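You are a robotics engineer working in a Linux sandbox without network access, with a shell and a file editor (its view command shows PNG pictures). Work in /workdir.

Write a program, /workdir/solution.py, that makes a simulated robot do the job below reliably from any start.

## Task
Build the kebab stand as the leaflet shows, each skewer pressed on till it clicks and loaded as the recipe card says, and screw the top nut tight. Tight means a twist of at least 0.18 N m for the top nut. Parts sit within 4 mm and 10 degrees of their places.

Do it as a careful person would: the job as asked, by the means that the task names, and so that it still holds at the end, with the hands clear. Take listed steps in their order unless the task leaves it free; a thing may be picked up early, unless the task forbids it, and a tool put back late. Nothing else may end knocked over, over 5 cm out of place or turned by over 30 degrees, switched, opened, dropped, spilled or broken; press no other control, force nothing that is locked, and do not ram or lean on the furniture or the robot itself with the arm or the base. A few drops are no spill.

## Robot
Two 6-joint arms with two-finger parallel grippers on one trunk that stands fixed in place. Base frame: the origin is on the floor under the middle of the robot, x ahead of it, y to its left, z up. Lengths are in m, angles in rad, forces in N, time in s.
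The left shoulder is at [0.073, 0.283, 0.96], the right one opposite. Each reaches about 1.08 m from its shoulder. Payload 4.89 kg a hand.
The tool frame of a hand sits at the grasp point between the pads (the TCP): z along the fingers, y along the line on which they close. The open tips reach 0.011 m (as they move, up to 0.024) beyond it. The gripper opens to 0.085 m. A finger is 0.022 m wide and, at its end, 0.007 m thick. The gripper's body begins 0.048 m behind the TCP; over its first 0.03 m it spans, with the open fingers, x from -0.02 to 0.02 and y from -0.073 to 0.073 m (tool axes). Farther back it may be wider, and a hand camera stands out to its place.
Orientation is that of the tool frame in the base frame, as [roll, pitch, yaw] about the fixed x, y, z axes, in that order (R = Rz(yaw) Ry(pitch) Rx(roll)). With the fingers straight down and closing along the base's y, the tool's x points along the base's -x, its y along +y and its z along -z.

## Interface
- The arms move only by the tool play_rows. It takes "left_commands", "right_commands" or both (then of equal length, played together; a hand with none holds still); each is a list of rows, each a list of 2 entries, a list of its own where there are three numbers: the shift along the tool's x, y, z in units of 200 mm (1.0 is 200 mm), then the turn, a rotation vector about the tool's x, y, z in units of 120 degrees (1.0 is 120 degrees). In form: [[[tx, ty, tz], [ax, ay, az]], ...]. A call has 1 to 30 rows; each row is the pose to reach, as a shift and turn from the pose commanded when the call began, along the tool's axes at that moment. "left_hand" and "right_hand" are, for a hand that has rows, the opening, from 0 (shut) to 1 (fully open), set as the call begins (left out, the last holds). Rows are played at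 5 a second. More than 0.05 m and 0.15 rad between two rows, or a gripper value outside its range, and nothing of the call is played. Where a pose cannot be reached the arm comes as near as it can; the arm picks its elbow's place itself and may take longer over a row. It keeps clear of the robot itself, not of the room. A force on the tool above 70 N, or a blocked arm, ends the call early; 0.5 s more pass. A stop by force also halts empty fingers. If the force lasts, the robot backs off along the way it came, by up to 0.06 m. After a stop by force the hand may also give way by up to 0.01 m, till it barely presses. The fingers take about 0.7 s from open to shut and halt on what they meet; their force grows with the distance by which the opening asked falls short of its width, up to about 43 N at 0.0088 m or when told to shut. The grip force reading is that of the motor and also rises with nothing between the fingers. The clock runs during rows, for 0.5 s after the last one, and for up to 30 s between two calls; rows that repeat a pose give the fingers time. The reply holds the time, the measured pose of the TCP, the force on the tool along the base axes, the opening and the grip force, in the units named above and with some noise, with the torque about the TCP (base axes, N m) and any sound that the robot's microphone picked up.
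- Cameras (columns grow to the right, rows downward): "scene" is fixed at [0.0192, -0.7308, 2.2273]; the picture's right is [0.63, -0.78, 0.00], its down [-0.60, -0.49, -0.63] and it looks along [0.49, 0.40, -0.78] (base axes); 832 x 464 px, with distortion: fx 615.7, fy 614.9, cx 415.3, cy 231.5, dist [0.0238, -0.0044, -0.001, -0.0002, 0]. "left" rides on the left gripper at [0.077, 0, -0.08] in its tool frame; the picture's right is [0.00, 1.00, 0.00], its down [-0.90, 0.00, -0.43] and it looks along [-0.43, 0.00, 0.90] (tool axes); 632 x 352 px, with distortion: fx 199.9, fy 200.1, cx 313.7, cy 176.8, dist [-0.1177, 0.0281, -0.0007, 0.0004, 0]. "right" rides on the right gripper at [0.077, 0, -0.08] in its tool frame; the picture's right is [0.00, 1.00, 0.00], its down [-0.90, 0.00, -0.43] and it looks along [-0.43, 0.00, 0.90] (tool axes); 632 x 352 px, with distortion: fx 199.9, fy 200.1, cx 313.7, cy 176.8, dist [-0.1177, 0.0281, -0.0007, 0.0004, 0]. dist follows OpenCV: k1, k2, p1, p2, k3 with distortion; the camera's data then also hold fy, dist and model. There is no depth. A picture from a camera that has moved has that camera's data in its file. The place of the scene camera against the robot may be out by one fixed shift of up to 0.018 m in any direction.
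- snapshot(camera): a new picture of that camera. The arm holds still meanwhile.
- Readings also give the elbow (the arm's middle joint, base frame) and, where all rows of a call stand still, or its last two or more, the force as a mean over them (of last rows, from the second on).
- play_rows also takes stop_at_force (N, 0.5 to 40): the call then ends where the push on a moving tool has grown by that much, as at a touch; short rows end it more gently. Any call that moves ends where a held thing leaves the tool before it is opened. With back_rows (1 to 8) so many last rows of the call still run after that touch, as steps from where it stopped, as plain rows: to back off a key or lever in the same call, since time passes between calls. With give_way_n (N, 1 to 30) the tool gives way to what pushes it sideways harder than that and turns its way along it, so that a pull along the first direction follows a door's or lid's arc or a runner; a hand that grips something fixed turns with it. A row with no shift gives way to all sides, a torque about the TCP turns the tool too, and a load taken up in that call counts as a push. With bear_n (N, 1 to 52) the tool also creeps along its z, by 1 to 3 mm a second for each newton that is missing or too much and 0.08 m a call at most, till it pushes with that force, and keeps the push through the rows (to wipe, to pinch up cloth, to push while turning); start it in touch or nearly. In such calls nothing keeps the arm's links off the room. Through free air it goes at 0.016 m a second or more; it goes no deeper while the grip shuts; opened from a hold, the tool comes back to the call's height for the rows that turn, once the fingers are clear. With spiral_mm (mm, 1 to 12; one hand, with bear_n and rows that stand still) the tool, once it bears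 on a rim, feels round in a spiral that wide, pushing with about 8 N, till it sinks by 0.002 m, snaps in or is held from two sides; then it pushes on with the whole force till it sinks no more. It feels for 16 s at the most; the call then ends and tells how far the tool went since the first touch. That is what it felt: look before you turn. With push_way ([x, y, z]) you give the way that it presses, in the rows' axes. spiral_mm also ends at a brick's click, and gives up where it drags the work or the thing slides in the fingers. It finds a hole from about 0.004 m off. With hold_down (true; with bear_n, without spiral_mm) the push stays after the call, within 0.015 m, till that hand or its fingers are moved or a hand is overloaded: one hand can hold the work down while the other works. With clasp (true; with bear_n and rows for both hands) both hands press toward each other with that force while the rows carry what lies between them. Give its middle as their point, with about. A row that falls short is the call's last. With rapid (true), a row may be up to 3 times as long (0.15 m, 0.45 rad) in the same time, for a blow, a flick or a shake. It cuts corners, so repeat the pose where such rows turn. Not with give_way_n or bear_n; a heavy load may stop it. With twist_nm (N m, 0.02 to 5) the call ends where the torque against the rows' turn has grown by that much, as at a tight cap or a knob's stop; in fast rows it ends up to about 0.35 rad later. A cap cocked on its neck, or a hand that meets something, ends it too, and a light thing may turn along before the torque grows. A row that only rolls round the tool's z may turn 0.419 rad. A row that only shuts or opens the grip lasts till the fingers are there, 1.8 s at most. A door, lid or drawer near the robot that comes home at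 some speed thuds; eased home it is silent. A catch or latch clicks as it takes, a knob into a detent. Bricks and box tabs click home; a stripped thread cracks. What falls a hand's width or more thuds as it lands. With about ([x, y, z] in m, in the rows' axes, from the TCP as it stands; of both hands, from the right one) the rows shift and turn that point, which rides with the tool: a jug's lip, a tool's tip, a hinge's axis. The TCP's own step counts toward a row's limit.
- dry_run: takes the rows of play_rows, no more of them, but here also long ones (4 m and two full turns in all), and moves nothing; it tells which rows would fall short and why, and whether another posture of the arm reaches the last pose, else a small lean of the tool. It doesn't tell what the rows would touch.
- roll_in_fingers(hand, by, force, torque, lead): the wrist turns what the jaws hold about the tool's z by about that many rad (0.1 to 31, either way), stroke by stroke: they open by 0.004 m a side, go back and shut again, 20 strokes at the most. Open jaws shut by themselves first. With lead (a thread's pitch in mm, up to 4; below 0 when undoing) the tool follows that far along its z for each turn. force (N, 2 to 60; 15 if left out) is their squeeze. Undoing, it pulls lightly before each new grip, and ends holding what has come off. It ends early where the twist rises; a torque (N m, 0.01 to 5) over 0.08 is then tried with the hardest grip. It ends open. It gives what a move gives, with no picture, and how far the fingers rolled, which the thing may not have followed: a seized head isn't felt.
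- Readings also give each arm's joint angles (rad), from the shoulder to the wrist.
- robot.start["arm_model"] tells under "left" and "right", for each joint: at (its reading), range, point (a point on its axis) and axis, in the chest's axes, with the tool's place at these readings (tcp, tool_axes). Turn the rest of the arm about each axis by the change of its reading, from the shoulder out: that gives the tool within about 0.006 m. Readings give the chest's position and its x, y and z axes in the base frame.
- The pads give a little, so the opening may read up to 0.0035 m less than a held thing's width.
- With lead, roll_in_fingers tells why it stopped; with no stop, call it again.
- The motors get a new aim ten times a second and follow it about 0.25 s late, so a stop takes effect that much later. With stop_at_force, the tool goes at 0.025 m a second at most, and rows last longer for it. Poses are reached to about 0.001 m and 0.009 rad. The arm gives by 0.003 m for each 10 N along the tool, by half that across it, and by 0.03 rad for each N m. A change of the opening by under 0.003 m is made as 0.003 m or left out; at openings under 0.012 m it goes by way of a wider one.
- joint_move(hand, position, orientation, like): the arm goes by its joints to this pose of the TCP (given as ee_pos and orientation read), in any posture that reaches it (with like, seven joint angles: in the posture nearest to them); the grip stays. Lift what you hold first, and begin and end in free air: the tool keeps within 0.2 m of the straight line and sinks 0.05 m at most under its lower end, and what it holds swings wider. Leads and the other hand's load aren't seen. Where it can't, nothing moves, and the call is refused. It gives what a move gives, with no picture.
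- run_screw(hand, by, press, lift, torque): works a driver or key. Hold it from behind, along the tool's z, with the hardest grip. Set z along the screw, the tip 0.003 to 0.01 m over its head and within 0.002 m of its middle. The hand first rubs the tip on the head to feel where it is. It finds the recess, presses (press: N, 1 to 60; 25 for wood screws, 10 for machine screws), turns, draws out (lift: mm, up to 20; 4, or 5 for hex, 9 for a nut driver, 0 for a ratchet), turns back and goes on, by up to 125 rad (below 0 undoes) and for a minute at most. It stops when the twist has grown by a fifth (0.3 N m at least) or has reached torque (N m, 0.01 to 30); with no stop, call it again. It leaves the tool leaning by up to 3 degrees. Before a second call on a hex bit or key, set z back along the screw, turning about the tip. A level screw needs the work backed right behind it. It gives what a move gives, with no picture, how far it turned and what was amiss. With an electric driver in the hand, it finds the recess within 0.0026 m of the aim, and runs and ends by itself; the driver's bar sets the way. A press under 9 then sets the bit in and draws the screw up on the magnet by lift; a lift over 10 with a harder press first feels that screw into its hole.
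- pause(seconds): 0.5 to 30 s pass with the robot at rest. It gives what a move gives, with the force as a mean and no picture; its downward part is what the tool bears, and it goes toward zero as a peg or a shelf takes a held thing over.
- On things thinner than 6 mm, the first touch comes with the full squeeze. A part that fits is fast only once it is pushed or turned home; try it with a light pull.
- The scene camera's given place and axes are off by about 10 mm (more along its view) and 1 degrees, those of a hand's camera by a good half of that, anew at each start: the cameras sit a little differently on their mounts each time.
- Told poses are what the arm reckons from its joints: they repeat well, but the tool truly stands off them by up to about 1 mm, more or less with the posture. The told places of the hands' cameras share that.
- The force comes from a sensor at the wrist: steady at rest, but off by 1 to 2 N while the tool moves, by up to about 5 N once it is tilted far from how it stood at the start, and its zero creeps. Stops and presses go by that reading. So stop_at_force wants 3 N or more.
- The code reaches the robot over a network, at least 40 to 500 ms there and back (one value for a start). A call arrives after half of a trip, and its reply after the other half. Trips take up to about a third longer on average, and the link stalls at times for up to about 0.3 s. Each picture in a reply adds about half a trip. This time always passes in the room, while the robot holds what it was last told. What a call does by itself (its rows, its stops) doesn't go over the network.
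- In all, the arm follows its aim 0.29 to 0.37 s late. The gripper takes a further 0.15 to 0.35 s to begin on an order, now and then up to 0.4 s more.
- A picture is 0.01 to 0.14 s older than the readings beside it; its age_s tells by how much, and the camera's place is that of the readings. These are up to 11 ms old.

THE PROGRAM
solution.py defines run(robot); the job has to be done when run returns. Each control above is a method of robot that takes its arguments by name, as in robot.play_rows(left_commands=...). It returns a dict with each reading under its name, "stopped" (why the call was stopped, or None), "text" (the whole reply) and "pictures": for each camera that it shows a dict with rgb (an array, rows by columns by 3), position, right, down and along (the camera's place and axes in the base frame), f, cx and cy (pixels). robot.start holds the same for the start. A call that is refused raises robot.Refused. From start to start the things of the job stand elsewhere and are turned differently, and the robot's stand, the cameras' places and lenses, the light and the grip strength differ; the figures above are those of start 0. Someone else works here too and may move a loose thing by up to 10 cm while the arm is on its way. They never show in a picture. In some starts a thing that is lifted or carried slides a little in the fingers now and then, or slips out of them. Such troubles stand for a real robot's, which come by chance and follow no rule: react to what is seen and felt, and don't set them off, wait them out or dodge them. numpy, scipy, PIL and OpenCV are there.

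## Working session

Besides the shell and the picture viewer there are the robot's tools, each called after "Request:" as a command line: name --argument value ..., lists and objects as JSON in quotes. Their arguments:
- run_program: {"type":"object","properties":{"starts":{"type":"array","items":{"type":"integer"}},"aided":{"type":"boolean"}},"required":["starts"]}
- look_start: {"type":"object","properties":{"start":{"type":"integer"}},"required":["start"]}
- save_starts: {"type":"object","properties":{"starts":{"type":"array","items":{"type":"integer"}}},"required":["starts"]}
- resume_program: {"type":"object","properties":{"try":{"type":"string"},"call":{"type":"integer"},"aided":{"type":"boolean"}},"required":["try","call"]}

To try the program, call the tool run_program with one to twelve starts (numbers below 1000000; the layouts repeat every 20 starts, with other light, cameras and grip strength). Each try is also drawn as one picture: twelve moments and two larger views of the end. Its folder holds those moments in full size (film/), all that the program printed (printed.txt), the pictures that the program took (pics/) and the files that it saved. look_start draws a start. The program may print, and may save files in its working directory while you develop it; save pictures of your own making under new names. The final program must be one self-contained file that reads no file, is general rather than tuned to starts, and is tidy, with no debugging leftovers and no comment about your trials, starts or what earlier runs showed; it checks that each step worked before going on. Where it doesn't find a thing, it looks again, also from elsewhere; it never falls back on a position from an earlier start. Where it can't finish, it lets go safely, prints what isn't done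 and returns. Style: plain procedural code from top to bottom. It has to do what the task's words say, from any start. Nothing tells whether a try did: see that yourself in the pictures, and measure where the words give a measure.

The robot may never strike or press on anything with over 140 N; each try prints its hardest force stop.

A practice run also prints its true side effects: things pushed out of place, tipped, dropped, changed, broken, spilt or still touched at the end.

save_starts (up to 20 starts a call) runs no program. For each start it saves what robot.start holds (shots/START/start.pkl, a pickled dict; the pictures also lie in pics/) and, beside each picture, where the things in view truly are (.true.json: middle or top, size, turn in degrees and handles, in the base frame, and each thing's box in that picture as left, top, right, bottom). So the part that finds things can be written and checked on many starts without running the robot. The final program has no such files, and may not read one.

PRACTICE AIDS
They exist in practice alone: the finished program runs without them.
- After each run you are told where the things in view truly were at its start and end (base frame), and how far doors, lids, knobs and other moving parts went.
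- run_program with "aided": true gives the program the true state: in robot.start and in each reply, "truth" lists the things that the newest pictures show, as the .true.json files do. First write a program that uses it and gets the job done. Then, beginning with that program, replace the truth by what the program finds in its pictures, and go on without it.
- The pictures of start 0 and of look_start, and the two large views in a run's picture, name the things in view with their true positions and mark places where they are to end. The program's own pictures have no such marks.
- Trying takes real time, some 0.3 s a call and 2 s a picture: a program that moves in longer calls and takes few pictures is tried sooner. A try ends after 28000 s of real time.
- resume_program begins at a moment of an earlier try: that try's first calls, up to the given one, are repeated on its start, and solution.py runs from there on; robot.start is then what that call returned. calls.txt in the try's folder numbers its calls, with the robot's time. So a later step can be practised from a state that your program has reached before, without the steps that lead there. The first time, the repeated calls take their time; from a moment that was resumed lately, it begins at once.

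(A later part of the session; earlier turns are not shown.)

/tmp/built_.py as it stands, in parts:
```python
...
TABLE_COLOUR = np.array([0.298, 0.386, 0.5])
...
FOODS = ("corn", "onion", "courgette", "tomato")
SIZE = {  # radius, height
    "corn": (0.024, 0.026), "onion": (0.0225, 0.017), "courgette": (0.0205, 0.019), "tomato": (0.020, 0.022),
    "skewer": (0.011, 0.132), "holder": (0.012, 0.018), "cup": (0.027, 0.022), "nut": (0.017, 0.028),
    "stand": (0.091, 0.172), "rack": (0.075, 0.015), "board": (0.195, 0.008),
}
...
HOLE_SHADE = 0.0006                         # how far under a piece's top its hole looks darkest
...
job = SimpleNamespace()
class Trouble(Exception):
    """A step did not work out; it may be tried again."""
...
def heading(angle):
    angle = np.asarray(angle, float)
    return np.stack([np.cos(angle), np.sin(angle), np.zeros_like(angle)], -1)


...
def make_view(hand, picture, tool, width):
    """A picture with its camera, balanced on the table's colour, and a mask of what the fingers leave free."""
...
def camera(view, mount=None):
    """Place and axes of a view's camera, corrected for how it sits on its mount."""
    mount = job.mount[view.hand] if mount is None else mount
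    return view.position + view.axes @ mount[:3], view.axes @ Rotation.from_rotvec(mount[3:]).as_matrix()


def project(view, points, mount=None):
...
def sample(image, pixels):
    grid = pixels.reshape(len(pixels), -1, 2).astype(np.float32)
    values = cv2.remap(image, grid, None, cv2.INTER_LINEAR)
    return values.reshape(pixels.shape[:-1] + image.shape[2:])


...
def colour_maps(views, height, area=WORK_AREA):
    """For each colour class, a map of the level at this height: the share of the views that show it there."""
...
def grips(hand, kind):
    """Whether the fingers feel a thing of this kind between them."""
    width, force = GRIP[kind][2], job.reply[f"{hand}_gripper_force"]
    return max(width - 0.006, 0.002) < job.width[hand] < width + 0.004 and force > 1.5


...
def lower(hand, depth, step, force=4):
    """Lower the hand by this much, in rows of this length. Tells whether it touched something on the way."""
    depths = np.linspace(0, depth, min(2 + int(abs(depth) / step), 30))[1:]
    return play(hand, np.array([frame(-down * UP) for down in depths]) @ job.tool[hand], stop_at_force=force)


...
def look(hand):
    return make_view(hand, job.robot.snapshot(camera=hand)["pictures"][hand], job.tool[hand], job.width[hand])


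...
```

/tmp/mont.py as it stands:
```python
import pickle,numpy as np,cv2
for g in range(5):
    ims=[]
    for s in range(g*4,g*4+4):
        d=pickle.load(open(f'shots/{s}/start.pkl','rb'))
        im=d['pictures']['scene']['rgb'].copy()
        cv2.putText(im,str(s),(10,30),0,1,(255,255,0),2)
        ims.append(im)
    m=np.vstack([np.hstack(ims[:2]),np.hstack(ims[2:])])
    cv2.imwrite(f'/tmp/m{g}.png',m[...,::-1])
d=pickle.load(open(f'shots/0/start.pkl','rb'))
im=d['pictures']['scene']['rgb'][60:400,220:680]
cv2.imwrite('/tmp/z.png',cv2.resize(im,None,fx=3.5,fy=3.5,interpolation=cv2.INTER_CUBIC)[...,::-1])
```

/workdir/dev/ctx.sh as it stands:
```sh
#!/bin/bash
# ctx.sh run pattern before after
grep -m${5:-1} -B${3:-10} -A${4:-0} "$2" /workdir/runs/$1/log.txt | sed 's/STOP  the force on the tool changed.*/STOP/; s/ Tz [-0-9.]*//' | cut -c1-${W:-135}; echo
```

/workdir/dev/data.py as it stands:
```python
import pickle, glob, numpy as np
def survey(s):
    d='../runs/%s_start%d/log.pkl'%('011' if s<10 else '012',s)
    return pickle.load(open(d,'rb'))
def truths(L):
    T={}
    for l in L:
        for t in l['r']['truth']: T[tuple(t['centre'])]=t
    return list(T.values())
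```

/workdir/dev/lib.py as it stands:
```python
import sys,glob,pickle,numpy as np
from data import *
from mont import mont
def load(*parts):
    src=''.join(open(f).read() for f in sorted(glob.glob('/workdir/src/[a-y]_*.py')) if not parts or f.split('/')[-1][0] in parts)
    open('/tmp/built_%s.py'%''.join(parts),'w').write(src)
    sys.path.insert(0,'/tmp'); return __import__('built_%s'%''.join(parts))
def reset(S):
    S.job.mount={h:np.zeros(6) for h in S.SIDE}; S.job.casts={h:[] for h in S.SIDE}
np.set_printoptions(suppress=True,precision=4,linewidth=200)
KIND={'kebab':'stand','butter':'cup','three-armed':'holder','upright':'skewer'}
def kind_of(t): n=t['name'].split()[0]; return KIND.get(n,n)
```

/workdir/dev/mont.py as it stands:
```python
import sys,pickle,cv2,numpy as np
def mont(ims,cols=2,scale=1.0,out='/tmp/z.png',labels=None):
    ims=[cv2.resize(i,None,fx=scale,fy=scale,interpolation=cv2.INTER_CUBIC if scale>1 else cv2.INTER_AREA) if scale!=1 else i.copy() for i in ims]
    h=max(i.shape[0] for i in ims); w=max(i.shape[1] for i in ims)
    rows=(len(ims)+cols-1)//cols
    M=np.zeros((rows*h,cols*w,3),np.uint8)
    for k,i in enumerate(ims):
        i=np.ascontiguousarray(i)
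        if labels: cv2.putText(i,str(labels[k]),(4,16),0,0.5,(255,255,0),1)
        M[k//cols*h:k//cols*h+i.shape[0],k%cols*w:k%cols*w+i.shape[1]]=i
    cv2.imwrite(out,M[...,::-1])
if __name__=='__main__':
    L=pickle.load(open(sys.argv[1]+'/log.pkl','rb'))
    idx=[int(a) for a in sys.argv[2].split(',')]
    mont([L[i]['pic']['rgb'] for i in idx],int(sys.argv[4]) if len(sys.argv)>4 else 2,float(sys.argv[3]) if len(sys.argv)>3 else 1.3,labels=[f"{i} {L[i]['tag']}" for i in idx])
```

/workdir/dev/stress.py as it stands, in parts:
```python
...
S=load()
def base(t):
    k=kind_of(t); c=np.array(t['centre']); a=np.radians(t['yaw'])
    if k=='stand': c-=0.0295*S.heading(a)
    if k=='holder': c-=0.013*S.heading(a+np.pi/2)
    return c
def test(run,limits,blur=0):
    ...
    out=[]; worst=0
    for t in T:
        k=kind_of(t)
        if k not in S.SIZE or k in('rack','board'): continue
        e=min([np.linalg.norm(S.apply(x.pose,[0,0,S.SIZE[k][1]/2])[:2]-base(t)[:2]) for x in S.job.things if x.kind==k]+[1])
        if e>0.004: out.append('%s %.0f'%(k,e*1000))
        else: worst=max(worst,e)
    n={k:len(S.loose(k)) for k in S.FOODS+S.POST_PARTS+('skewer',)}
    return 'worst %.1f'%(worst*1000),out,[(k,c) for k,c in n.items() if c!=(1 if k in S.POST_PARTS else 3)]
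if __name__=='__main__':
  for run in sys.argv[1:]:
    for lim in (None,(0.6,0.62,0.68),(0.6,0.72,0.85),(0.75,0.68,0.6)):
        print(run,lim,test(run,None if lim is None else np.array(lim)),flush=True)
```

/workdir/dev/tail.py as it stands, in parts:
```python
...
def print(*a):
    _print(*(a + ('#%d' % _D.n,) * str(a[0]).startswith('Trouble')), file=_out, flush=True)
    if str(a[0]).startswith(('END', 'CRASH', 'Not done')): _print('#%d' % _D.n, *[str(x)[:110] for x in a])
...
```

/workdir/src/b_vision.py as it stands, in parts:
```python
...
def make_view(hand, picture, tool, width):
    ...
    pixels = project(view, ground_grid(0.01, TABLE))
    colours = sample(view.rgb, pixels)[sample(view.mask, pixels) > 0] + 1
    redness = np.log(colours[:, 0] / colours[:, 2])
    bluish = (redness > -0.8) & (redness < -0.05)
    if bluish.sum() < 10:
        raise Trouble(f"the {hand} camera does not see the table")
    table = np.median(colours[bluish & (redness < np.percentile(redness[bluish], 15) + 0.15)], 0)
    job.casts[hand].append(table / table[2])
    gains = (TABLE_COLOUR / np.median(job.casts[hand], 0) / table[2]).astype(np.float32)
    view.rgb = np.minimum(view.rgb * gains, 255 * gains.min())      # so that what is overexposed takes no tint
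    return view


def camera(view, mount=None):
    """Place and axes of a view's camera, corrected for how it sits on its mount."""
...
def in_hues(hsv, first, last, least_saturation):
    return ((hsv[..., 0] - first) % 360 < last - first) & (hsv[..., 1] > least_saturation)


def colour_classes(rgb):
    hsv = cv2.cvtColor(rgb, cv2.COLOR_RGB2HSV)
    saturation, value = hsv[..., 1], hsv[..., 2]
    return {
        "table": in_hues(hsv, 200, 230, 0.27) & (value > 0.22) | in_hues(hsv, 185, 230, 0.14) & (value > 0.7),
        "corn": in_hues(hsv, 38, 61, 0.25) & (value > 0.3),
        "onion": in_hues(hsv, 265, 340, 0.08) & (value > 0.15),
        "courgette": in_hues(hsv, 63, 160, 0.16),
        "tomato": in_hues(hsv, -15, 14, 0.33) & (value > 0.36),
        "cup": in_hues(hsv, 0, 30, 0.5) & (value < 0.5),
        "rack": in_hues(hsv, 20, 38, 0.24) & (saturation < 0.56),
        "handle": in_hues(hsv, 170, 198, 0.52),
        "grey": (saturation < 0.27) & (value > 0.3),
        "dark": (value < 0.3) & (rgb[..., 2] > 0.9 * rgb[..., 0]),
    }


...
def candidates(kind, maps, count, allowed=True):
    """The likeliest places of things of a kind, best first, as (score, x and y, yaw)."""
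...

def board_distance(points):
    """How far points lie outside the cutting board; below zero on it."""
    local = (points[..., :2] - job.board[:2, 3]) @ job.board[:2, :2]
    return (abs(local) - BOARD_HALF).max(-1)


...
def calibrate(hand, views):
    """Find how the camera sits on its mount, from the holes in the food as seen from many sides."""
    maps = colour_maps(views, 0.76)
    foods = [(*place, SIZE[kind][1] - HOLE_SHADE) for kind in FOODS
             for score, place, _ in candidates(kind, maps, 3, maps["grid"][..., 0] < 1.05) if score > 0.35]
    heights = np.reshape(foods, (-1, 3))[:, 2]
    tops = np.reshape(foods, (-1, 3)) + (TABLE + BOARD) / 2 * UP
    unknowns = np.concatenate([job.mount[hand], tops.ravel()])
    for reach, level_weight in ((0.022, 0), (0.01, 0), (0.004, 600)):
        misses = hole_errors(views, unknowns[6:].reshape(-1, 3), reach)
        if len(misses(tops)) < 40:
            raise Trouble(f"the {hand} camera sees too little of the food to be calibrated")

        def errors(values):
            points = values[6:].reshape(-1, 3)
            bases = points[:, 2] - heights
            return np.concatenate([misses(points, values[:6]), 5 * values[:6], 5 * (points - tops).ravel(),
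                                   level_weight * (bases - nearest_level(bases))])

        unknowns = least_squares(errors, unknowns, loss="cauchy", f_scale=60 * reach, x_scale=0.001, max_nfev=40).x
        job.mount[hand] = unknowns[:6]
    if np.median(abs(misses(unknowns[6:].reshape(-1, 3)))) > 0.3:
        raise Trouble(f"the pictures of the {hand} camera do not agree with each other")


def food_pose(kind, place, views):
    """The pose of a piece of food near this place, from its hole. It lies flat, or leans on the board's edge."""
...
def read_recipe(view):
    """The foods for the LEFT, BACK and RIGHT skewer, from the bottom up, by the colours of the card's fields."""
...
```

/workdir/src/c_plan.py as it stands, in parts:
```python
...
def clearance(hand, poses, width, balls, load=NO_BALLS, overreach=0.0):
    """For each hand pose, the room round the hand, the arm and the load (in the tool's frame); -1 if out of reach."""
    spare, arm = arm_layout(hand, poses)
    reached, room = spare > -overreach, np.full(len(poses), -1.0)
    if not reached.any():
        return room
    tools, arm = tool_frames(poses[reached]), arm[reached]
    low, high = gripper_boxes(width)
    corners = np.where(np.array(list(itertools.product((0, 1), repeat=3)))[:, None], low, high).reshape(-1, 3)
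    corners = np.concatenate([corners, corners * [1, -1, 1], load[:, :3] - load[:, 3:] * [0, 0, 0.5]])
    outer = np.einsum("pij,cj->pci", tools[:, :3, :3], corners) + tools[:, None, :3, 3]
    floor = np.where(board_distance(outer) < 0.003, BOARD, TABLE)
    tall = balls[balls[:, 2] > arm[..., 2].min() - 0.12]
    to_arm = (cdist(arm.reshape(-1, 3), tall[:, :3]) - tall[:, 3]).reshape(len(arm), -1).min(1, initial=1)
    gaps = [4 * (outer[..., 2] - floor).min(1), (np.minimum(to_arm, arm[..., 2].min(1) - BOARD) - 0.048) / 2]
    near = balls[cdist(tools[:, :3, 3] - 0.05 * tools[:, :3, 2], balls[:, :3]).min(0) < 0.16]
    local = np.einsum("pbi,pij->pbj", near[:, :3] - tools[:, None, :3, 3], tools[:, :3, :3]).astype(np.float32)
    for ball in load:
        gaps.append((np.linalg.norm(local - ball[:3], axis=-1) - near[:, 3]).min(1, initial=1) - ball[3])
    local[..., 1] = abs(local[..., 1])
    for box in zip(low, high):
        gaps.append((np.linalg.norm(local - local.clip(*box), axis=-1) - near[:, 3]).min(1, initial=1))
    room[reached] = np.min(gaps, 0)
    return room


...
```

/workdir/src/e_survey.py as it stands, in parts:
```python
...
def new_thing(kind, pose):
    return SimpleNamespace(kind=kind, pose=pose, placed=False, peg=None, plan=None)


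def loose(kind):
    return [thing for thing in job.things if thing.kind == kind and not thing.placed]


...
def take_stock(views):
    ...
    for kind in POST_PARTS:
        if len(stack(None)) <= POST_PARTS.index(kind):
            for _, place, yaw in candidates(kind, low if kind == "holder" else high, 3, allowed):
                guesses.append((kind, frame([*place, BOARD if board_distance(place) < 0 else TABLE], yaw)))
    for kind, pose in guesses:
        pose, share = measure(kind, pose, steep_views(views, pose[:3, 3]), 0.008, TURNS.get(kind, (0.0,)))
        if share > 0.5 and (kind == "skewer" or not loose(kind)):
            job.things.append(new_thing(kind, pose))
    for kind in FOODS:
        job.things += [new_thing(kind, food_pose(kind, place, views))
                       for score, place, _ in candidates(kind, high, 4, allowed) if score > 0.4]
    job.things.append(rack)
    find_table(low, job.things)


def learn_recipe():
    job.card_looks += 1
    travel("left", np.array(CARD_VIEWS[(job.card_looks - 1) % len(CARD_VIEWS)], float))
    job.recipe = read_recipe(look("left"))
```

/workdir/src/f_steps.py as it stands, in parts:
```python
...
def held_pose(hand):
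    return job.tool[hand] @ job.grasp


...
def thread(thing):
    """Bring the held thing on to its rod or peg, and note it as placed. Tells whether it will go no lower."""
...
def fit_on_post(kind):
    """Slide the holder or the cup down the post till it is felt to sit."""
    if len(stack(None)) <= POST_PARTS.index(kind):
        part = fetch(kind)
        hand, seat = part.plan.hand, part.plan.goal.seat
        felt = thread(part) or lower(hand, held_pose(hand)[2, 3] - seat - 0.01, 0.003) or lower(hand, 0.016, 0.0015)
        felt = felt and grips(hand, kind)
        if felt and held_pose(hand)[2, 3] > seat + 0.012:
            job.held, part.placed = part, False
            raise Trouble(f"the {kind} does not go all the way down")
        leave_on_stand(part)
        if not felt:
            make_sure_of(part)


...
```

View /tmp/z.png

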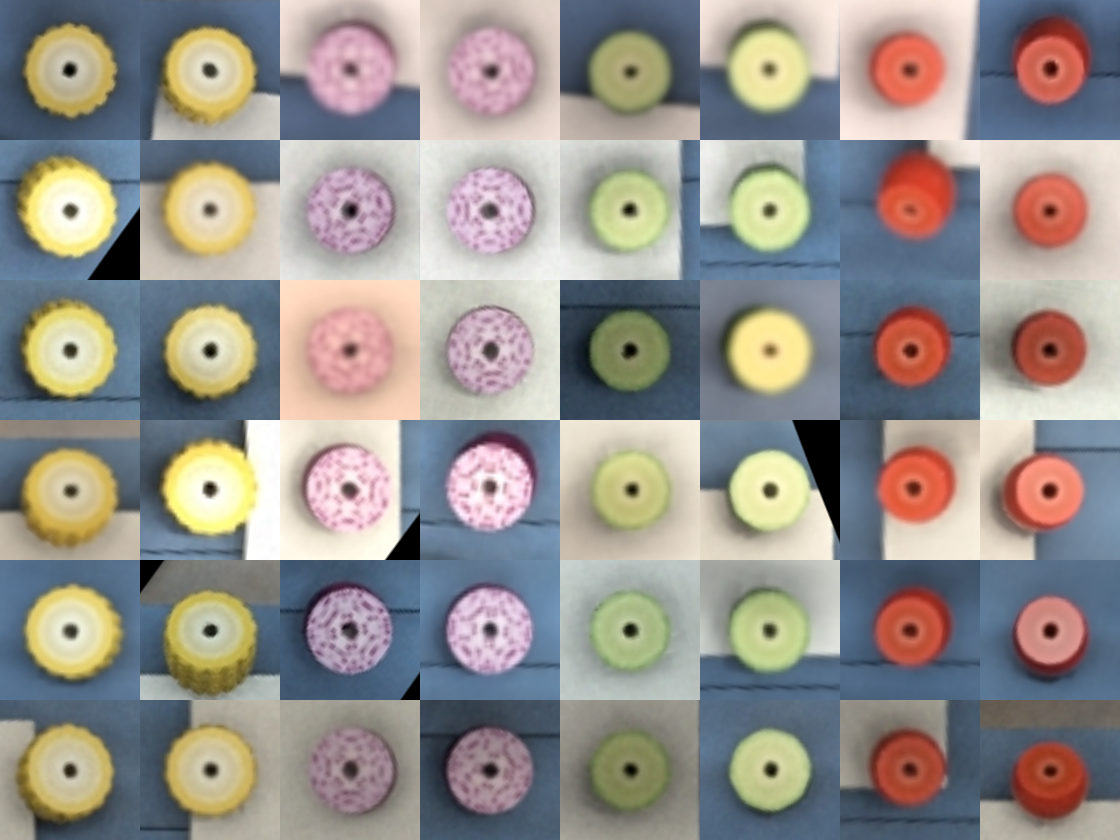

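```bash
cd /workdir; python3 - <<'E'
p='src/b_vision.py'; s=open(p).read()
s=s.replace('''    view.rgb = np.minimum(view.rgb * gains, 255 * gains.min())      # so that what is overexposed takes no tint
''','''    ceiling = np.where(view.rgb.max(-1, keepdims=True) > 250, 250 * gains.min(), np.inf)
    view.rgb = np.minimum(view.rgb * gains, ceiling, dtype=np.float32)      # what is overexposed takes no tint
''')
s=s.replace('"courgette": in_hues(hsv, 63, 160, 0.16)','"courgette": in_hues(hsv, 59, 160, 0.16)')
s=s.replace('''def board_distance(points):''','''def food_candidates(maps, most, allowed):
    """Kinds and places of the pieces of food, so many of a kind at most; of two kinds in one place the likelier."""
    scored = [(score, kind, place) for kind in FOODS for score, place, _ in candidates(kind, maps, 6, allowed)]
    found = []
    for score, kind, place in sorted(scored, key=lambda candidate: -candidate[0]):
        apart = all(np.linalg.norm(place - other) > 0.025 for _, other in found)
        if score > 0.3 and apart and sum(other == kind for other, _ in found) < most:
            found.append((kind, place))
    return found


def board_distance(points):''')
s=s.replace('''    foods = [(*place, SIZE[kind][1] - HOLE_SHADE) for kind in FOODS
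             for score, place, _ in candidates(kind, maps, 3, maps["grid"][..., 0] < 1.05) if score > 0.35]
''','''    foods = [(*place, SIZE[kind][1] - HOLE_SHADE) for kind, place in food_candidates(maps, 3, maps["grid"][..., 0] < 1.05)]
''')
open(p,'w').write(s)
p='src/e_survey.py'; s=open(p).read()
s=s.replace('''    for kind in FOODS:
        job.things += [new_thing(kind, food_pose(kind, place, views))
                       for score, place, _ in candidates(kind, high, 4, allowed) if score > 0.4]
''','''    job.things += [new_thing(kind, food_pose(kind, place, views)) for kind, place in food_candidates(high, 4, allowed)]
''')
open(p,'w').write(s)
p='dev/stress.py'; s=open(p).read()
s=s.replace("    return 'worst","    sc=' '.join(k[:3]+str([int(100*c[0]) for c in S.candidates(k,*LAST[0][:1],5,LAST[0][2])][2:]).replace(' ','') for k in S.FOODS)\n    return sc,'worst")
s=s.replace("def base(t):","LAST=[0]; _fc=S.food_candidates\ndef fc(*a): LAST[0]=a; return _fc(*a)\nS.food_candidates=fc\ndef base(t):")
s=s.replace("(None,(0.6,0.62,0.68),(0.6,0.72,0.85),(0.75,0.68,0.6))","(None,(0.64,0.66,0.72),(0.64,0.76,0.88),(0.8,0.72,0.68))")
open(p,'w').write(s)
E
cd dev; export OMP_NUM_THREADS=1; (python3 stress.py 026_start0 026_start8 026_start11 026_start14 > /tmp/a.txt 2>&1 &) ; python3 stress.py 026_start2 026_start13 020_start1 020_start10; sleep 15; cat /tmp/a.txt
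```

```text
026_start2 None ('cor[88,21,8] oni[97,9,5] cou[93,0,0] tom[89,2,0]', 'worst 1.4', [], [])
026_start2 (0.64, 0.66, 0.72) ('cor[67,22,11] oni[42,8,5] cou[38,34,32] tom[69,1,0]', 'worst 1.4', [], [])
026_start2 (0.64, 0.76, 0.88) ('cor[67,22,11] oni[43,8,5] cou[38,35,32] tom[71,1,0]', 'worst 1.4', [], [])
026_start2 (0.8, 0.72, 0.68) ('cor[74,21,11] oni[54,9,5] cou[41,24,23] tom[83,2,0]', 'worst 1.4', [], [])
026_start13 None ('cor[80,16,12] oni[88,10,8] cou[92,7,3] tom[83,10,2]', 'worst 1.4', [], [])
026_start13 (0.64, 0.66, 0.72) ('cor[61,15,9] oni[61,10,8] cou[42,28,23] tom[73,9,2]', 'worst 1.4', [], [])
026_start13 (0.64, 0.76, 0.88) ('cor[61,15,9] oni[61,10,7] cou[43,28,23] tom[74,9,2]', 'worst 1.4', [], [])
026_start13 (0.8, 0.72, 0.68) ('cor[68,17,12] oni[71,10,8] cou[58,22,11] tom[81,9,2]', 'worst 1.4', [], [])
020_start1 None ('cor[86,12,8] oni[85,9,8] cou[94,13,7] tom[92,5,2]', 'worst 1.6', [], [])
020_start1 (0.64, 0.66, 0.72) ('cor[67,14,10] oni[40,8,1] cou[38,32,31] tom[75,3,3]', 'worst 1.6', [], [])
020_start1 (0.64, 0.76, 0.88) ('cor[67,14,10] oni[40,10,8] cou[38,32,31] tom[75,3,3]', 'worst 1.6', [], [])
020_start1 (0.8, 0.72, 0.68) ('cor[75,13,9] oni[52,8,1] cou[51,28,22] tom[83,3,2]', 'worst 1.6', [], [])
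020_start10 None ('cor[87,8,8] oni[90,10,9] cou[94,0,0] tom[86,5,4]', 'worst 1.1', [], [])
020_start10 (0.64, 0.66, 0.72) ('cor[53,10,9] oni[39,10,10] cou[36,27,20] tom[56,4,2]', 'worst 3.0', [], [])
020_start10 (0.64, 0.76, 0.88) ('cor[53,10,9] oni[39,10,10] cou[36,27,20] tom[56,4,1]', 'worst 3.0', [], [])
020_start10 (0.8, 0.72, 0.68) ('cor[59,9,8] oni[49,9,9] cou[49,28,20] tom[69,4,3]', 'worst 2.2', [], [])
026_start0 None ('cor[89,23,10] oni[89,9,5] cou[95,1,0] tom[88,3,1]', 'worst 1.7', [], [])
026_start0 (0.64, 0.66, 0.72) ('cor[70,23,13] oni[36,9,5] cou[46,33,32] tom[70,3,0]', 'worst 2.1', [], [])
026_start0 (0.64, 0.76, 0.88) ('cor[70,23,13] oni[36,9,5] cou[47,33,31] tom[71,3,0]', 'worst 2.1', [], [])
026_start0 (0.8, 0.72, 0.68) ('cor[73,23,13] oni[48,9,5] cou[49,33,23] tom[79,3,1]', 'worst 2.0', [], [])
026_start8 None ('cor[83,11,8] oni[86,11,7] cou[27,7,7] tom[79,1,0]', 'worst 1.0', ['courgette 357'], [('courgette', 2)])
026_start8 (0.64, 0.66, 0.72) ('cor[72,16,12] oni[37,12,7] cou[35,25,20] tom[68,1,1]', 'worst 0.9', ['courgette 357'], [('courgette', 2)])
026_start8 (0.64, 0.76, 0.88) ('cor[74,15,12] oni[38,11,7] cou[35,25,20] tom[68,1,1]', 'worst 0.9', ['courgette 357'], [('courgette', 2)])
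026_start8 (0.8, 0.72, 0.68) ('cor[77,12,10] oni[49,11,7] cou[25,16,14] tom[72,1,1]', 'worst 0.9', ['courgette 357'], [('courgette', 2)])
026_start11 None ('cor[82,11,7] oni[87,8,5] cou[95,3,1] tom[94,2,1]', 'worst 1.5', [], [])
026_start11 (0.64, 0.66, 0.72) ('cor[54,14,8] oni[44,8,6] cou[34,30,21] tom[84,4,2]', 'worst 1.5', [], [])
026_start11 (0.64, 0.76, 0.88) ('cor[54,14,8] oni[44,8,6] cou[35,30,21] tom[84,4,2]', 'worst 1.5', [], [])
026_start11 (0.8, 0.72, 0.68) ('cor[57,13,9] oni[59,8,6] cou[53,26,18] tom[90,3,2]', 'worst 1.5', [], [])
026_start14 None ('cor[89,16,10] oni[89,10,9] cou[96,6,5] tom[88,4,3]', 'worst 1.4', [], [])
026_start14 (0.64, 0.66, 0.72) TROUBLE the right camera sees too little of the food to be calibrated
026_start14 (0.64, 0.76, 0.88) TROUBLE the right camera sees too little of the food to be calibrated
026_start14 (0.8, 0.72, 0.68) ('cor[58,17,16] oni[52,10,9] cou[48,27,22] tom[77,4,3]', 'worst 1.5', [], [])
```

```bash
cd /workdir/dev; cat > tops2.py <<'E'
import glob,pickle,numpy as np,cv2,sys
from lib import *
S=load(); run=sys.argv[1]; k=sys.argv[2]
D=[pickle.load(open(f,'rb')) for f in sorted(glob.glob('../runs/%s/v00[0-4]*.pk'%run))]
vars(S.job).update(D[-1]['job']); D=[d for d in D if d['ctx']=='survey']; m=S.job.mount; reset(S); S.job.mount=m
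T={tuple(t['centre']):t for d in D for t in d['truth'] or []}
V=[S.make_view(d['hand'],d['pic'],d['tool'],d['width']) for d in D]
high=S.colour_maps(V,0.76)
for t in T.values():
    if kind_of(t)!=k: continue
    top=np.array(t['centre'])+[0,0,S.SIZE[k][1]/2]; print(top,[(kk,round(float(c[0]),2)) for kk in S.FOODS for c in S.candidates(kk,high,5) if np.linalg.norm(c[1]-top[:2])<0.02])
    for v,d in zip(V,D):
        o=S.camera(v)[0]-top; px=S.project(v,top+0.6*S.SIZE[k][0]*S.heading(np.arange(12)/2)[None])
        if S.sample(v.mask,px).all() and o[2]/np.linalg.norm(o)>0.75:
            print('   ',v.hand[0],np.median(S.sample(d['pic']['rgb'],px)[0],0),np.median(cv2.cvtColor(S.sample(v.rgb,px),cv2.COLOR_RGB2HSV)[0],0).round(2))
E
python3 tops2.py 026_start8 courgette
```

```text
[ 0.811  -0.018   0.7585] [('courgette', 0.96)]
    r [151. 160. 102.] [68.38  0.34  0.65]
    r [127.5 137.   85. ] [67.85  0.34  0.61]
    r [183.5 195.5 127. ] [66.93  0.32  0.94]
    r [163.  172.5 110. ] [65.49  0.33  0.74]
    r [117.5 125.5  79.5] [67.94  0.34  0.45]
    r [122.5 131.5  83.5] [67.99  0.33  0.44]
    r [175.5 185.  123. ] [66.79  0.3   0.64]
    l [205. 180. 109.] [69.1   0.3   0.64]
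[0.593  0.342  0.7585] []
    l [255. 243. 174.] [60.    0.04  0.64]
    l [255.  239.5 173.5] [60.    0.05  0.69]
    l [255.  252.  166.5] [60.    0.08  0.63]
[0.95   0.343  0.7585] [('courgette', 0.85)]
    l [246. 218. 135.] [71.72  0.29  0.72]
    l [250.5 220.  136. ] [65.77  0.27  0.66]
    l [248.5 219.  135. ] [68.01  0.29  0.68]
    l [254.5 235.  151.5] [60.    0.17  0.68]
```

```bash
cd /workdir; python3 - <<'E'
p='src/b_vision.py'; s=open(p).read()
old=s[s.index("    gains = (TABLE_COLOUR"):s.index("    return view\n\n\ndef camera")]
s=s.replace(old,'''    balanced = view.rgb * (TABLE_COLOUR / np.median(job.casts[hand], 0) / table[2]).astype(np.float32)
    view.rgb = np.where(view.rgb > 250, balanced.max(-1, keepdims=True), balanced)      # overexposure takes no tint
''')
open(p,'w').write(s)
E
cd dev; export OMP_NUM_THREADS=1; (python3 stress.py 026_start0 026_start8 026_start11 026_start14 > /tmp/a.txt 2>&1 &) ; python3 stress.py 026_start2 026_start5 026_start9 020_start10; sleep 15; cat /tmp/a.txt
```

```text
026_start2 None ('cor[88,21,8] oni[97,9,5] cou[93,0,0] tom[89,2,0]', 'worst 1.4', [], [])
026_start2 (0.64, 0.66, 0.72) ('cor[72,22,11] oni[63,9,5] cou[40,40,35] tom[74,1,1]', 'worst 1.4', [], [])
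026_start2 (0.64, 0.76, 0.88) ('cor[81,21,18] oni[87,9,5] cou[65,63,50] tom[75,1,0]', 'worst 1.4', [], [])
026_start2 (0.8, 0.72, 0.68) ('cor[85,21,9] oni[81,9,5] cou[74,40,38] tom[89,2,0]', 'worst 1.4', [], [])
026_start5 None ('cor[61,15,12] oni[77,10,6] cou[90,37,22] tom[76,10,1]', 'worst 2.6', [], [])
026_start5 (0.64, 0.66, 0.72) ('cor[55,17,12] oni[53,10,6] cou[61,27,26] tom[71,10,1]', 'worst 2.5', [], [])
026_start5 (0.64, 0.76, 0.88) ('cor[60,18,15] oni[79,10,6] cou[90,45,36] tom[70,10,1]', 'worst 2.5', [], [])
026_start5 (0.8, 0.72, 0.68) ('cor[60,15,12] oni[58,10,6] cou[83,37,20] tom[75,10,1]', 'worst 2.6', [], [])
026_start9 None ('cor[88,11,10] oni[87,9,8] cou[90,2,2] tom[86,5,1]', 'worst 1.3', [], [])
026_start9 (0.64, 0.66, 0.72) ('cor[63,19,14] oni[43,9,8] cou[36,33,30] tom[61,5,2]', 'worst 1.5', [], [])
026_start9 (0.64, 0.76, 0.88) ('cor[77,26,17] oni[67,10,8] cou[54,51,50] tom[61,6,2]', 'worst 1.4', [], [])
026_start9 (0.8, 0.72, 0.68) ('cor[80,17,13] oni[59,9,8] cou[60,46,38] tom[82,5,1]', 'worst 1.5', [], [])
020_start10 None ('cor[87,8,8] oni[90,10,9] cou[94,0,0] tom[86,4,4]', 'worst 1.1', [], [])
020_start10 (0.64, 0.66, 0.72) ('cor[57,10,9] oni[56,10,10] cou[46,31,24] tom[59,4,2]', 'worst 3.0', [], [])
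020_start10 (0.64, 0.76, 0.88) ('cor[70,23,16] oni[85,15,11] cou[78,50,36] tom[60,4,2]', 'worst 3.1', [], [])
020_start10 (0.8, 0.72, 0.68) ('cor[75,18,13] oni[78,9,9] cou[85,50,35] tom[86,5,4]', 'worst 1.1', [], [])
026_start0 None ('cor[89,23,10] oni[89,9,5] cou[95,1,0] tom[88,3,1]', 'worst 1.7', [], [])
026_start0 (0.64, 0.66, 0.72) ('cor[73,23,13] oni[56,9,5] cou[49,38,31] tom[73,3,1]', 'worst 2.0', [], [])
026_start0 (0.64, 0.76, 0.88) ('cor[79,30,23] oni[87,9,5] cou[76,65,43] tom[74,3,0]', 'worst 1.9', [], [])
026_start0 (0.8, 0.72, 0.68) ('cor[82,23,12] oni[80,9,5] cou[86,61,38] tom[88,3,1]', 'worst 1.7', [], [])
026_start8 None ('cor[84,11,11] oni[91,11,7] cou[65,8,7] tom[80,1,0]', 'worst 1.0', [], [])
026_start8 (0.64, 0.66, 0.72) ('cor[77,12,12] oni[54,12,7] cou[35,26,23] tom[69,1,1]', 'worst 0.9', ['courgette 357'], [('courgette', 2)])
026_start8 (0.64, 0.76, 0.88) ('cor[80,19,14] oni[67,11,7] cou[67,43,35] tom[69,1,1]', 'worst 0.9', [], [])
026_start8 (0.8, 0.72, 0.68) ('cor[79,11,9] oni[62,11,7] cou[40,25,21] tom[78,1,1]', 'worst 0.9', [], [])
026_start11 None ('cor[83,11,7] oni[87,8,5] cou[95,2,1] tom[94,2,1]', 'worst 1.5', [], [])
026_start11 (0.64, 0.66, 0.72) ('cor[57,14,10] oni[66,8,6] cou[50,33,25] tom[86,4,2]', 'worst 1.5', [], [])
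026_start11 (0.64, 0.76, 0.88) ('cor[66,27,17] oni[85,8,6] cou[91,52,41] tom[87,4,2]', 'worst 1.5', [], [])
026_start11 (0.8, 0.72, 0.68) ('cor[70,16,12] oni[82,8,5] cou[93,47,39] tom[94,2,1]', 'worst 1.5', [], [])
026_start14 None ('cor[89,16,10] oni[89,10,9] cou[96,6,5] tom[88,4,3]', 'worst 1.4', [], [])
026_start14 (0.64, 0.66, 0.72) ('cor[56,18,17] oni[63,10,9] cou[44,38,38] tom[69,4,3]', 'worst 1.4', [], [])
026_start14 (0.64, 0.76, 0.88) ('cor[70,22,19] oni[87,10,9] cou[72,55,54] tom[70,4,3]', 'worst 1.5', [], [])
026_start14 (0.8, 0.72, 0.68) ('cor[78,18,14] oni[81,10,9] cou[76,45,39] tom[88,4,3]', 'worst 1.4', [], [])
```

```bash
cd /workdir; for s in 0 11 12 13; do echo == $s; dev/ctx.sh 026_start$s "^Trouble: the \(holder\|cup\) does not" 7 0 | cut -c1-170; done; echo; grep -A22 "FIT_ON_POST" runs/026_start2/log.txt | grep -v measure | cut -c1-150 | head -40
```

```text
== 0
  #492 t1122 r  [ 0.926  -0.2844  0.7705] F [0.5, -0.3, 0.2] w 0.0241 42.9  
  #493 measure holder q0.97 moved [0.4 0.7 0. ] -0.1 err [1.2 0.8 0. ] yaw -0.4 tilt 0
  #497 held holder in bring_over_rod: err [0.4 0.9 0.2] yaw 0.4 tilt 0
  #497 measure stand q1.00 moved [0.3 0.2 0. ] -0.0 err [ 0.5 -0.2 -0. ] yaw 0.1 tilt 0
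  #499 t1137 r stop=4 [0.8476 0.0012 0.9402] F [-0.1, -0.4, -1.1] w 0.0241 42.5 STOP
  #504 t1146 r stop=4 [ 0.8524 -0.      0.9425] F [0.3, -0.3, 0.9] w 0.0241 42.7 STOP
  #507 t1153 r stop=4 [0.8476 0.0014 0.9319] F [-0.4, 0.7, -1.6] w 0.0241 42.7 STOP
Trouble: the holder does not go all the way down. #507

== 11
  #673 t1422 r hand=0.0 [ 0.8121 -0.4107  0.7699] F [1.8, 1.0, 0.7] w 0.0239 42.4  
  #674 t1423 r  [ 0.8121 -0.4107  0.7699] F [1.4, 0.5, 1.4] w 0.0239 42.3  
  #675 measure holder q1.00 moved [ 0.2 -0.   0. ] -0.3 err [ 0.7 -0.8  0. ] yaw -0.5 tilt 0
  #679 held holder in bring_over_rod: err [ 0.2 -1.4  0.1] yaw -0.2 tilt 0
  #679 measure stand q0.99 moved [ 0.1 -0.1  0. ] 0.0 err [-0.2 -0.3  0. ] yaw 0.2 tilt 0
  #684 t1442 r stop=4 [ 0.8547 -0.1861  0.9285] F [0.8, 0.5, 0.1] w 0.0239 42.8  
  #685 t1444 r stop=4 [ 0.8547 -0.1862  0.9204] F [1.0, 0.6, -1.1] w 0.0239 42.2 STOP
Trouble: the holder does not go all the way down. #685

== 12
  #561 t1193 r hand=0.0 [ 0.7547 -0.4291  0.7704] F [0.1, 0.2, 0.0] w 0.0239 33.5  
  #562 t1194 r  [ 0.7547 -0.4292  0.7704] F [-1.0, 0.7, 2.1] w 0.0239 32.6  
  #563 measure holder q0.98 moved [-0.5  0.8  0. ] -0.1 err [-0.  -0.3  0. ] yaw 0.3 tilt 0
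  #567 held holder in bring_over_rod: err [ 0.2 -0.  -0.1] yaw -0.1 tilt 0
  #567 measure stand q1.00 moved [-0.3 -1.4  0. ] 0.1 err [-0.5 -1.3  0. ] yaw 0.5 tilt 0
  #572 t1212 r stop=4 [ 0.8401 -0.0278  0.929 ] F [-0.1, 0.3, -0.5] w 0.0239 32.6  
  #573 t1215 r stop=4 [ 0.84   -0.0278  0.9036] F [-0.3, 0.7, -0.9] w 0.0239 33.0 STOP
Trouble: the holder does not go all the way down. #573

== 13
  #547 t1209 r hand=0.565 [ 0.8477 -0.4663  0.7657] F [-0.5, 1.7, 0.5] w 0.0528 19.7  
  #548 t1210 r  [ 0.8477 -0.4663  0.7657] F [-0.2, 1.7, 0.5] w 0.0528 19.5  
  #549 measure cup q0.91 moved [0.3 0.1 0. ] 0.0 err [0.9 0.3 0. ] tilt 0
  #553 held cup in bring_over_rod: err [0.7 0.5 0.7] tilt 0
  #553 measure stand q1.00 moved [-0.4  0.2  0. ] -0.0 err [-0.6  1.  -0. ] yaw -0.0 tilt 0
  #555 t1225 r stop=4 [ 0.9008 -0.157   0.9228] F [-0.4, 0.5, 0.0] w 0.0528 19.1  
  #556 t1226 r stop=4 [ 0.9009 -0.1576  0.9173] F [-0.8, 1.0, -0.6] w 0.0528 19.4 STOP
Trouble: the cup does not go all the way down. #556


#428 real 1046 FIT_ON_POST ('holder',)
#428 real 1047 TAKE holder [ 0.927 -0.386  0.74 ] right tilt 0 yaw 100 -> 64 stand rel 0.860 cost 1.6
  #432 t893 r hand=0.447 [ 0.9269 -0.3865  0.8252] F [0.2, -1.0, 0.5] Tz 0.03 w 0.0377 0.0  
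  #435 t898 r stop=4 [ 0.926  -0.3858  0.7704] F [0.4, -1.1, 0.8] Tz 0.02 w 0.0377 0.1  
  #436 t900 r hand=0.0 [ 0.926  -0.3859  0.7704] F [0.3, -0.9, 2.0] Tz 0.03 w 0.0241 32.6  
  #437 t901 r  [ 0.926  -0.3859  0.7704] F [1.0, -1.0, 1.1] Tz 0.03 w 0.0241 33.0  
  #442 held holder in bring_over_rod: err [-0.1 -0.  -0.4] yaw -0.4 tilt 1
  #447 t918 r stop=4 [ 0.841  -0.0708  0.9284] F [0.3, -1.1, -0.4] Tz 0.02 w 0.0241 32.1  
  #448 t920 r stop=4 [ 0.841  -0.0709  0.9001] F [0.0, -0.7, -0.2] Tz 0.02 w 0.0241 33.2  
  #449 t923 r stop=4 [ 0.8412 -0.0709  0.8908] F [0.8, -1.3, 1.3] Tz 0.03 w 0.0241 32.9 STOP  the force on the tool changed by as m 
  #450 t924 r hand=0.447 [ 0.8411 -0.0708  0.8908] F [0.7, -1.0, 1.1] Tz 0.02 w 0.038 0.0  
#451 real 1111 FIT_ON_POST ('cup',)
#451 real 1112 TAKE cup [ 0.825 -0.583  0.74 ] right tilt 0 yaw 60 -> 60 stand rel 0.878 cost 0.0
  #454 t935 r hand=0.8 [ 0.8252 -0.5831  0.821 ] F [0.4, -0.9, 0.6] Tz 0.01 w 0.0679 0.1  
  #457 t940 r stop=4 [ 0.8249 -0.5826  0.7649] F [0.9, -1.0, 0.8] Tz 0.02 w 0.0679 0.0  
  #458 t942 r hand=0.565 [ 0.8249 -0.5827  0.7651] F [0.5, -0.6, 1.1] Tz 0.02 w 0.0536 19.3  
  #459 t943 r  [ 0.8249 -0.5827  0.7651] F [0.8, -0.8, 0.9] Tz 0.03 w 0.0536 19.2  
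  #464 held cup in bring_over_rod: err [0.4 1.  0. ] tilt 1
  #467 t959 r stop=4 [ 0.8405 -0.0706  0.9232] F [0.7, -1.4, 0.0] Tz 0.02 w 0.0536 19.2  
  #468 t960 r stop=4 [ 0.8406 -0.0707  0.9134] F [0.7, -1.0, 0.3] Tz 0.02 w 0.0536 18.2  
  #469 t963 r stop=4 [ 0.8407 -0.0708  0.9031] F [0.6, -0.6, 1.7] Tz 0.04 w 0.0536 19.1 STOP  the force on the tool changed by as m 
  #470 t964 r hand=0.8 [ 0.8406 -0.0708  0.9032] F [0.4, -0.9, 1.4] Tz 0.04 w 0.0684 0.0  
#471 real 1157 FIT_NUT ()
#471 real 1157 TAKE nut [ 0.802 -0.373  0.74 ] right tilt 0 yaw 60 -> 60 stand rel 0.900 cost 0.6
  #474 t973 r hand=0.553 [ 0.8014 -0.3728  0.8275] F [0.6, -0.9, 0.8] Tz 0.02 w 0.0476 0.1  
  #477 t978 r stop=4 [ 0.8021 -0.3732  0.7717] F [0.6, -1.3, 1.1] Tz 0.03 w 0.0476 0.0  
  #479 t981 r hand=0.0 [ 0.8016 -0.3724  0.7727] F [0.5, -1.0, 0.8] Tz 0.01 w 0.0336 32.6  
  #480 t982 r  [ 0.8016 -0.3724  0.7727] F [0.6, -0.8, 0.8] Tz 0.02 w 0.0336 32.9  
  #485 held nut in bring_over_rod: no truth
```

```bash
cd /workdir; python3 - <<'E'
p='src/c_plan.py'; s=open(p).read()
s=s.replace("balls[:, :3]).min(0) < 0.16]","balls[:, :3]).min(0) < 0.16 + load[:, 2].max(initial=0)]")
open(p,'w').write(s)
p='src/b_vision.py'; s=open(p).read()
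s=s.replace("if score > 0.3 and apart","if score > 0.33 and apart")
open(p,'w').write(s)
p='src/e_survey.py'; s=open(p).read()
s=s.replace('''    job.recipe = read_recipe(look("left"))
''','''    job.recipe = read_recipe(look("left"))
    for kind in FOODS:
        if sum(skewer.count(kind) for skewer in job.recipe) > len(loose(kind)):
            raise Trouble(f"the recipe card asks for more {kind} than is to be seen")
''')
open(p,'w').write(s)
p='src/f_steps.py'; s=open(p).read()
old=s[s.index("        felt = thread(part) or lower"):s.index("        if felt and held_pose(hand)[2, 3] > seat + 0.012:")]
s=s.replace(old,'''        thread(part)
        for _ in range(4):
            if held_pose(hand)[2, 3] > seat + 0.012 and grips(hand, kind):
                lower(hand, held_pose(hand)[2, 3] - seat - 0.008, 0.003, force=8)
        felt = grips(hand, kind) and lower(hand, 0.016, 0.0015) and grips(hand, kind)
''')
open(p,'w').write(s)
E
cat dev/carry.py | head -30; grep -n "TAKE tomato" runs/026_start13/log.txt; awk '/^#41[0-9] .*TAKE tomato/{f=1} f{print; n++} n>42{exit}' runs/026_start13/log.txt | cut -c1-150
```

```text
import re,sys,glob
for f in sorted(glob.glob('/workdir/runs/'+sys.argv[1]+'_start*/log.txt')):
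    L=open(f).read().split('\n'); out=[]
    for i,l in enumerate(L):
        m=re.match(r'#(\d+) real \d+ TAKE (\w+) \[(.*?)\] (\w+) tilt (\S+)',l)
        if not m or m[2] not in sys.argv[2].split(','): continue
        seq=[];state=0;z=''
        for k in L[i+1:i+22]:
            if k.startswith('#'): break
            mm=re.search(r' w (\S+) (\S+)',k); e=re.search(r'held .* bring_over_rod: err \[(.*?)\].*tilt (\d+)',k)
            if e: z=' z%s/%s'%(e[1].split()[2],e[2])
            if k.startswith('Trouble'): seq.append('T:'+k.split()[3]); break
            if mm and float(mm[2])>1: seq.append('%.1f/%.0f'%(float(mm[1])*1000,float(mm[2])))
        out.append('%s t%s %s%s'%(m[2][:3]*(',' in sys.argv[2]),m[5],'>'.join(seq[1:2]+seq[2:][-1:]),z))
    print(f.split('/')[-2][9:],' | '.join(out))
157:#312 real 821 TAKE tomato [0.803 0.055 0.748] right tilt 0 yaw 0 -> 0 stand rel 0.821 cost 1.4
193:#370 real 968 TAKE tomato [0.704 0.331 0.74 ] right tilt -20 yaw -110 -> -70 stand rel 0.844 cost 2.0
219:#414 real 1077 TAKE tomato [0.993 0.007 0.743] left tilt -32 yaw -180 -> -180 [0.72 0.04] rel 0.748 cost 1.5
229:#433 real 1123 TAKE tomato [0.723 0.039 0.748] right tilt 10 yaw 0 -> 0 stand rel 0.838 cost 1.5
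#414 real 1077 TAKE tomato [0.993 0.007 0.743] left tilt -32 yaw -180 -> -180 [0.72 0.04] rel 0.748 cost 1.5
  #418 t926 l hand=0.635 [0.9894 0.008  0.829 ] F [0.5, 2.4, -0.8] Tz -0.18 w 0.0552 0.1  
  #419 measure tomato q0.76 moved [-1.7 -1.6  0. ] 0.0 err [-0.5 -0.5 -2. ] tilt 21
  #421 t931 l stop=4 [0.9861 0.0057 0.774 ] F [0.1, 2.5, -0.7] Tz -0.19 w 0.0552 0.0  
  #422 t934 l hand=0.4 [0.986  0.0057 0.7741] F [0.2, 2.3, -0.5] Tz -0.16 w 0.0361 9.1  
  #423 t935 l  [0.986  0.0057 0.7741] F [0.0, 2.3, -0.5] Tz -0.17 w 0.0361 8.8  
  #424 measure tomato q0.88 moved [ 0.  -1.3  0. ] 0.0 err [-1.5 -1.8 -2. ] tilt 19
  #430 t947 l stop=4 [0.7154 0.0406 0.7919] F [0.4, 2.4, -0.9] Tz -0.18 w 0.0356 4.3  
  #431 t950 l stop=3 [0.715  0.0406 0.7801] F [0.3, 2.3, -0.6] Tz -0.17 w 0.0356 3.8 STOP  the force on the tool changed by as m 
  #432 t952 l hand=0.635 [0.7151 0.0406 0.7803] F [0.4, 2.5, -0.6] Tz -0.18 w 0.0543 0.0  
#433 real 1123 TAKE tomato [0.723 0.039 0.748] right tilt 10 yaw 0 -> 0 stand rel 0.838 cost 1.5
  #437 t971 r hand=0.635 [0.721  0.039  0.8294] F [-0.5, 0.4, 0.4] Tz 0.02 w 0.0543 0.1  
  #438 measure tomato q0.76 moved [0.8 3.  0. ] 0.0 err [0.3 1.1 0. ] tilt 1
  #440 t977 r stop=4 [0.7219 0.042  0.775 ] F [-0.4, 1.3, 0.1] Tz 0.01 w 0.0543 0.2  
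  #441 t979 r hand=0.4 [0.7218 0.042  0.7751] F [-0.5, 1.2, 0.7] Tz 0.01 w 0.0348 3.6  
  #442 t980 r  [0.7218 0.042  0.7751] F [-0.3, 1.3, 0.8] Tz 0.0 w 0.0348 4.3  
  #443 measure tomato q0.78 moved [1.2 0.1 0. ] 0.0 err [1.5 0.3 0. ] tilt 1
  #447 held tomato in bring_over_rod: err [ 1.7 -0.1  0.2] tilt 1
  #447 measure stand q0.96 moved [0.5 0.2 0. ] 0.0 err [ 0.1  0.6 -0. ] yaw -0.2 tilt 0
  #451 t997 r stop=4 [ 0.9446 -0.1338  0.8955] F [0.2, 1.0, 0.8] Tz 0.0 w 0.0348 4.4  
  #452 t1000 r stop=4 [ 0.9444 -0.1342  0.8648] F [0.2, 0.9, 0.2] Tz -0.01 w 0.0348 4.2  
  #453 t1001 r hand=0.635 [ 0.9444 -0.1342  0.8647] F [-0.4, 1.2, 0.3] Tz 0.0 w 0.0543 0.0  
#455 real 1187 FIT_FOOD ('corn', 1, 4)
#455 real 1188 TAKE corn [0.899 0.355 0.74 ] left tilt 0 yaw 0 -> 0 [0.72 0.06] rel 0.748 cost -0.1
  #459 t1019 l hand=0.729 [0.8984 0.3566 0.8184] F [0.1, 1.6, -1.2] Tz -0.02 w 0.0625 0.1  
  #460 measure corn q1.00 moved [ 0.6 -0.2  0. ] 0.0 err [0.4 1.  0. ] tilt 0
  #462 t1024 l stop=4 [0.8991 0.3547 0.7652] F [0.0, 1.4, -0.7] Tz -0.02 w 0.0625 0.1  
  #463 t1026 l hand=0.506 [0.8992 0.3547 0.7654] F [0.2, 1.7, -0.9] Tz -0.02 w 0.0475 16.0  
  #464 t1027 l  [0.8992 0.3547 0.7654] F [0.4, 1.4, -1.0] Tz -0.01 w 0.0475 16.4  
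  #465 measure corn q0.98 moved [0.3 0.4 0. ] 0.0 err [0.7 0.5 0. ] tilt 0
  #468 t1036 l stop=4 [0.7201 0.0593 0.7867] F [0.7, 1.4, -1.7] Tz -0.02 w 0.0475 15.9  
  #469 t1039 l stop=3 [0.7199 0.0591 0.7734] F [0.7, 1.3, -0.8] Tz -0.02 w 0.0475 16.0 STOP  the force on the tool changed by as m 
  #470 t1041 l hand=0.729 [0.7199 0.059  0.7734] F [0.5, 1.3, -1.4] Tz -0.02 w 0.0627 0.0  
#471 real 1226 TAKE corn [0.72  0.06  0.748] right tilt 0 yaw -50 -> -50 stand rel 0.834 cost 0.6
  #474 t1055 r hand=0.729 [0.7213 0.0593 0.8279] F [-0.6, 0.6, 0.2] Tz 0.02 w 0.0625 0.0  
  #475 measure corn q1.00 moved [-0.3 -0.2  0. ] 0.0 err [0.1 0.7 0. ] tilt 0
  #477 t1061 r stop=4 [0.72   0.06   0.7735] F [-0.7, 0.6, 0.3] Tz 0.03 w 0.0625 0.0  
  #478 t1063 r hand=0.506 [0.72   0.0601 0.7737] F [-0.8, 0.6, 0.5] Tz 0.02 w 0.0475 16.8  
  #479 t1065 r  [0.72   0.0601 0.7737] F [-0.5, 0.4, 0.5] Tz 0.03 w 0.0475 15.7  
  #480 measure corn q0.98 moved [0.2 0.3 0. ] 0.0 err [0.4 0.9 0. ] tilt 0
  #484 held corn in bring_over_rod: err [-0.1  0.9 -0.4] tilt 1
  #484 measure stand q0.98 moved [-0.3 -0.1  0. ] 0.1 err [-0.2  0.5 -0. ] yaw -0.1 tilt 0
  #487 t1081 r stop=4 [ 0.8981 -0.2091  0.8941] F [-0.5, 0.8, 0.2] Tz 0.02 w 0.0475 16.1  
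```

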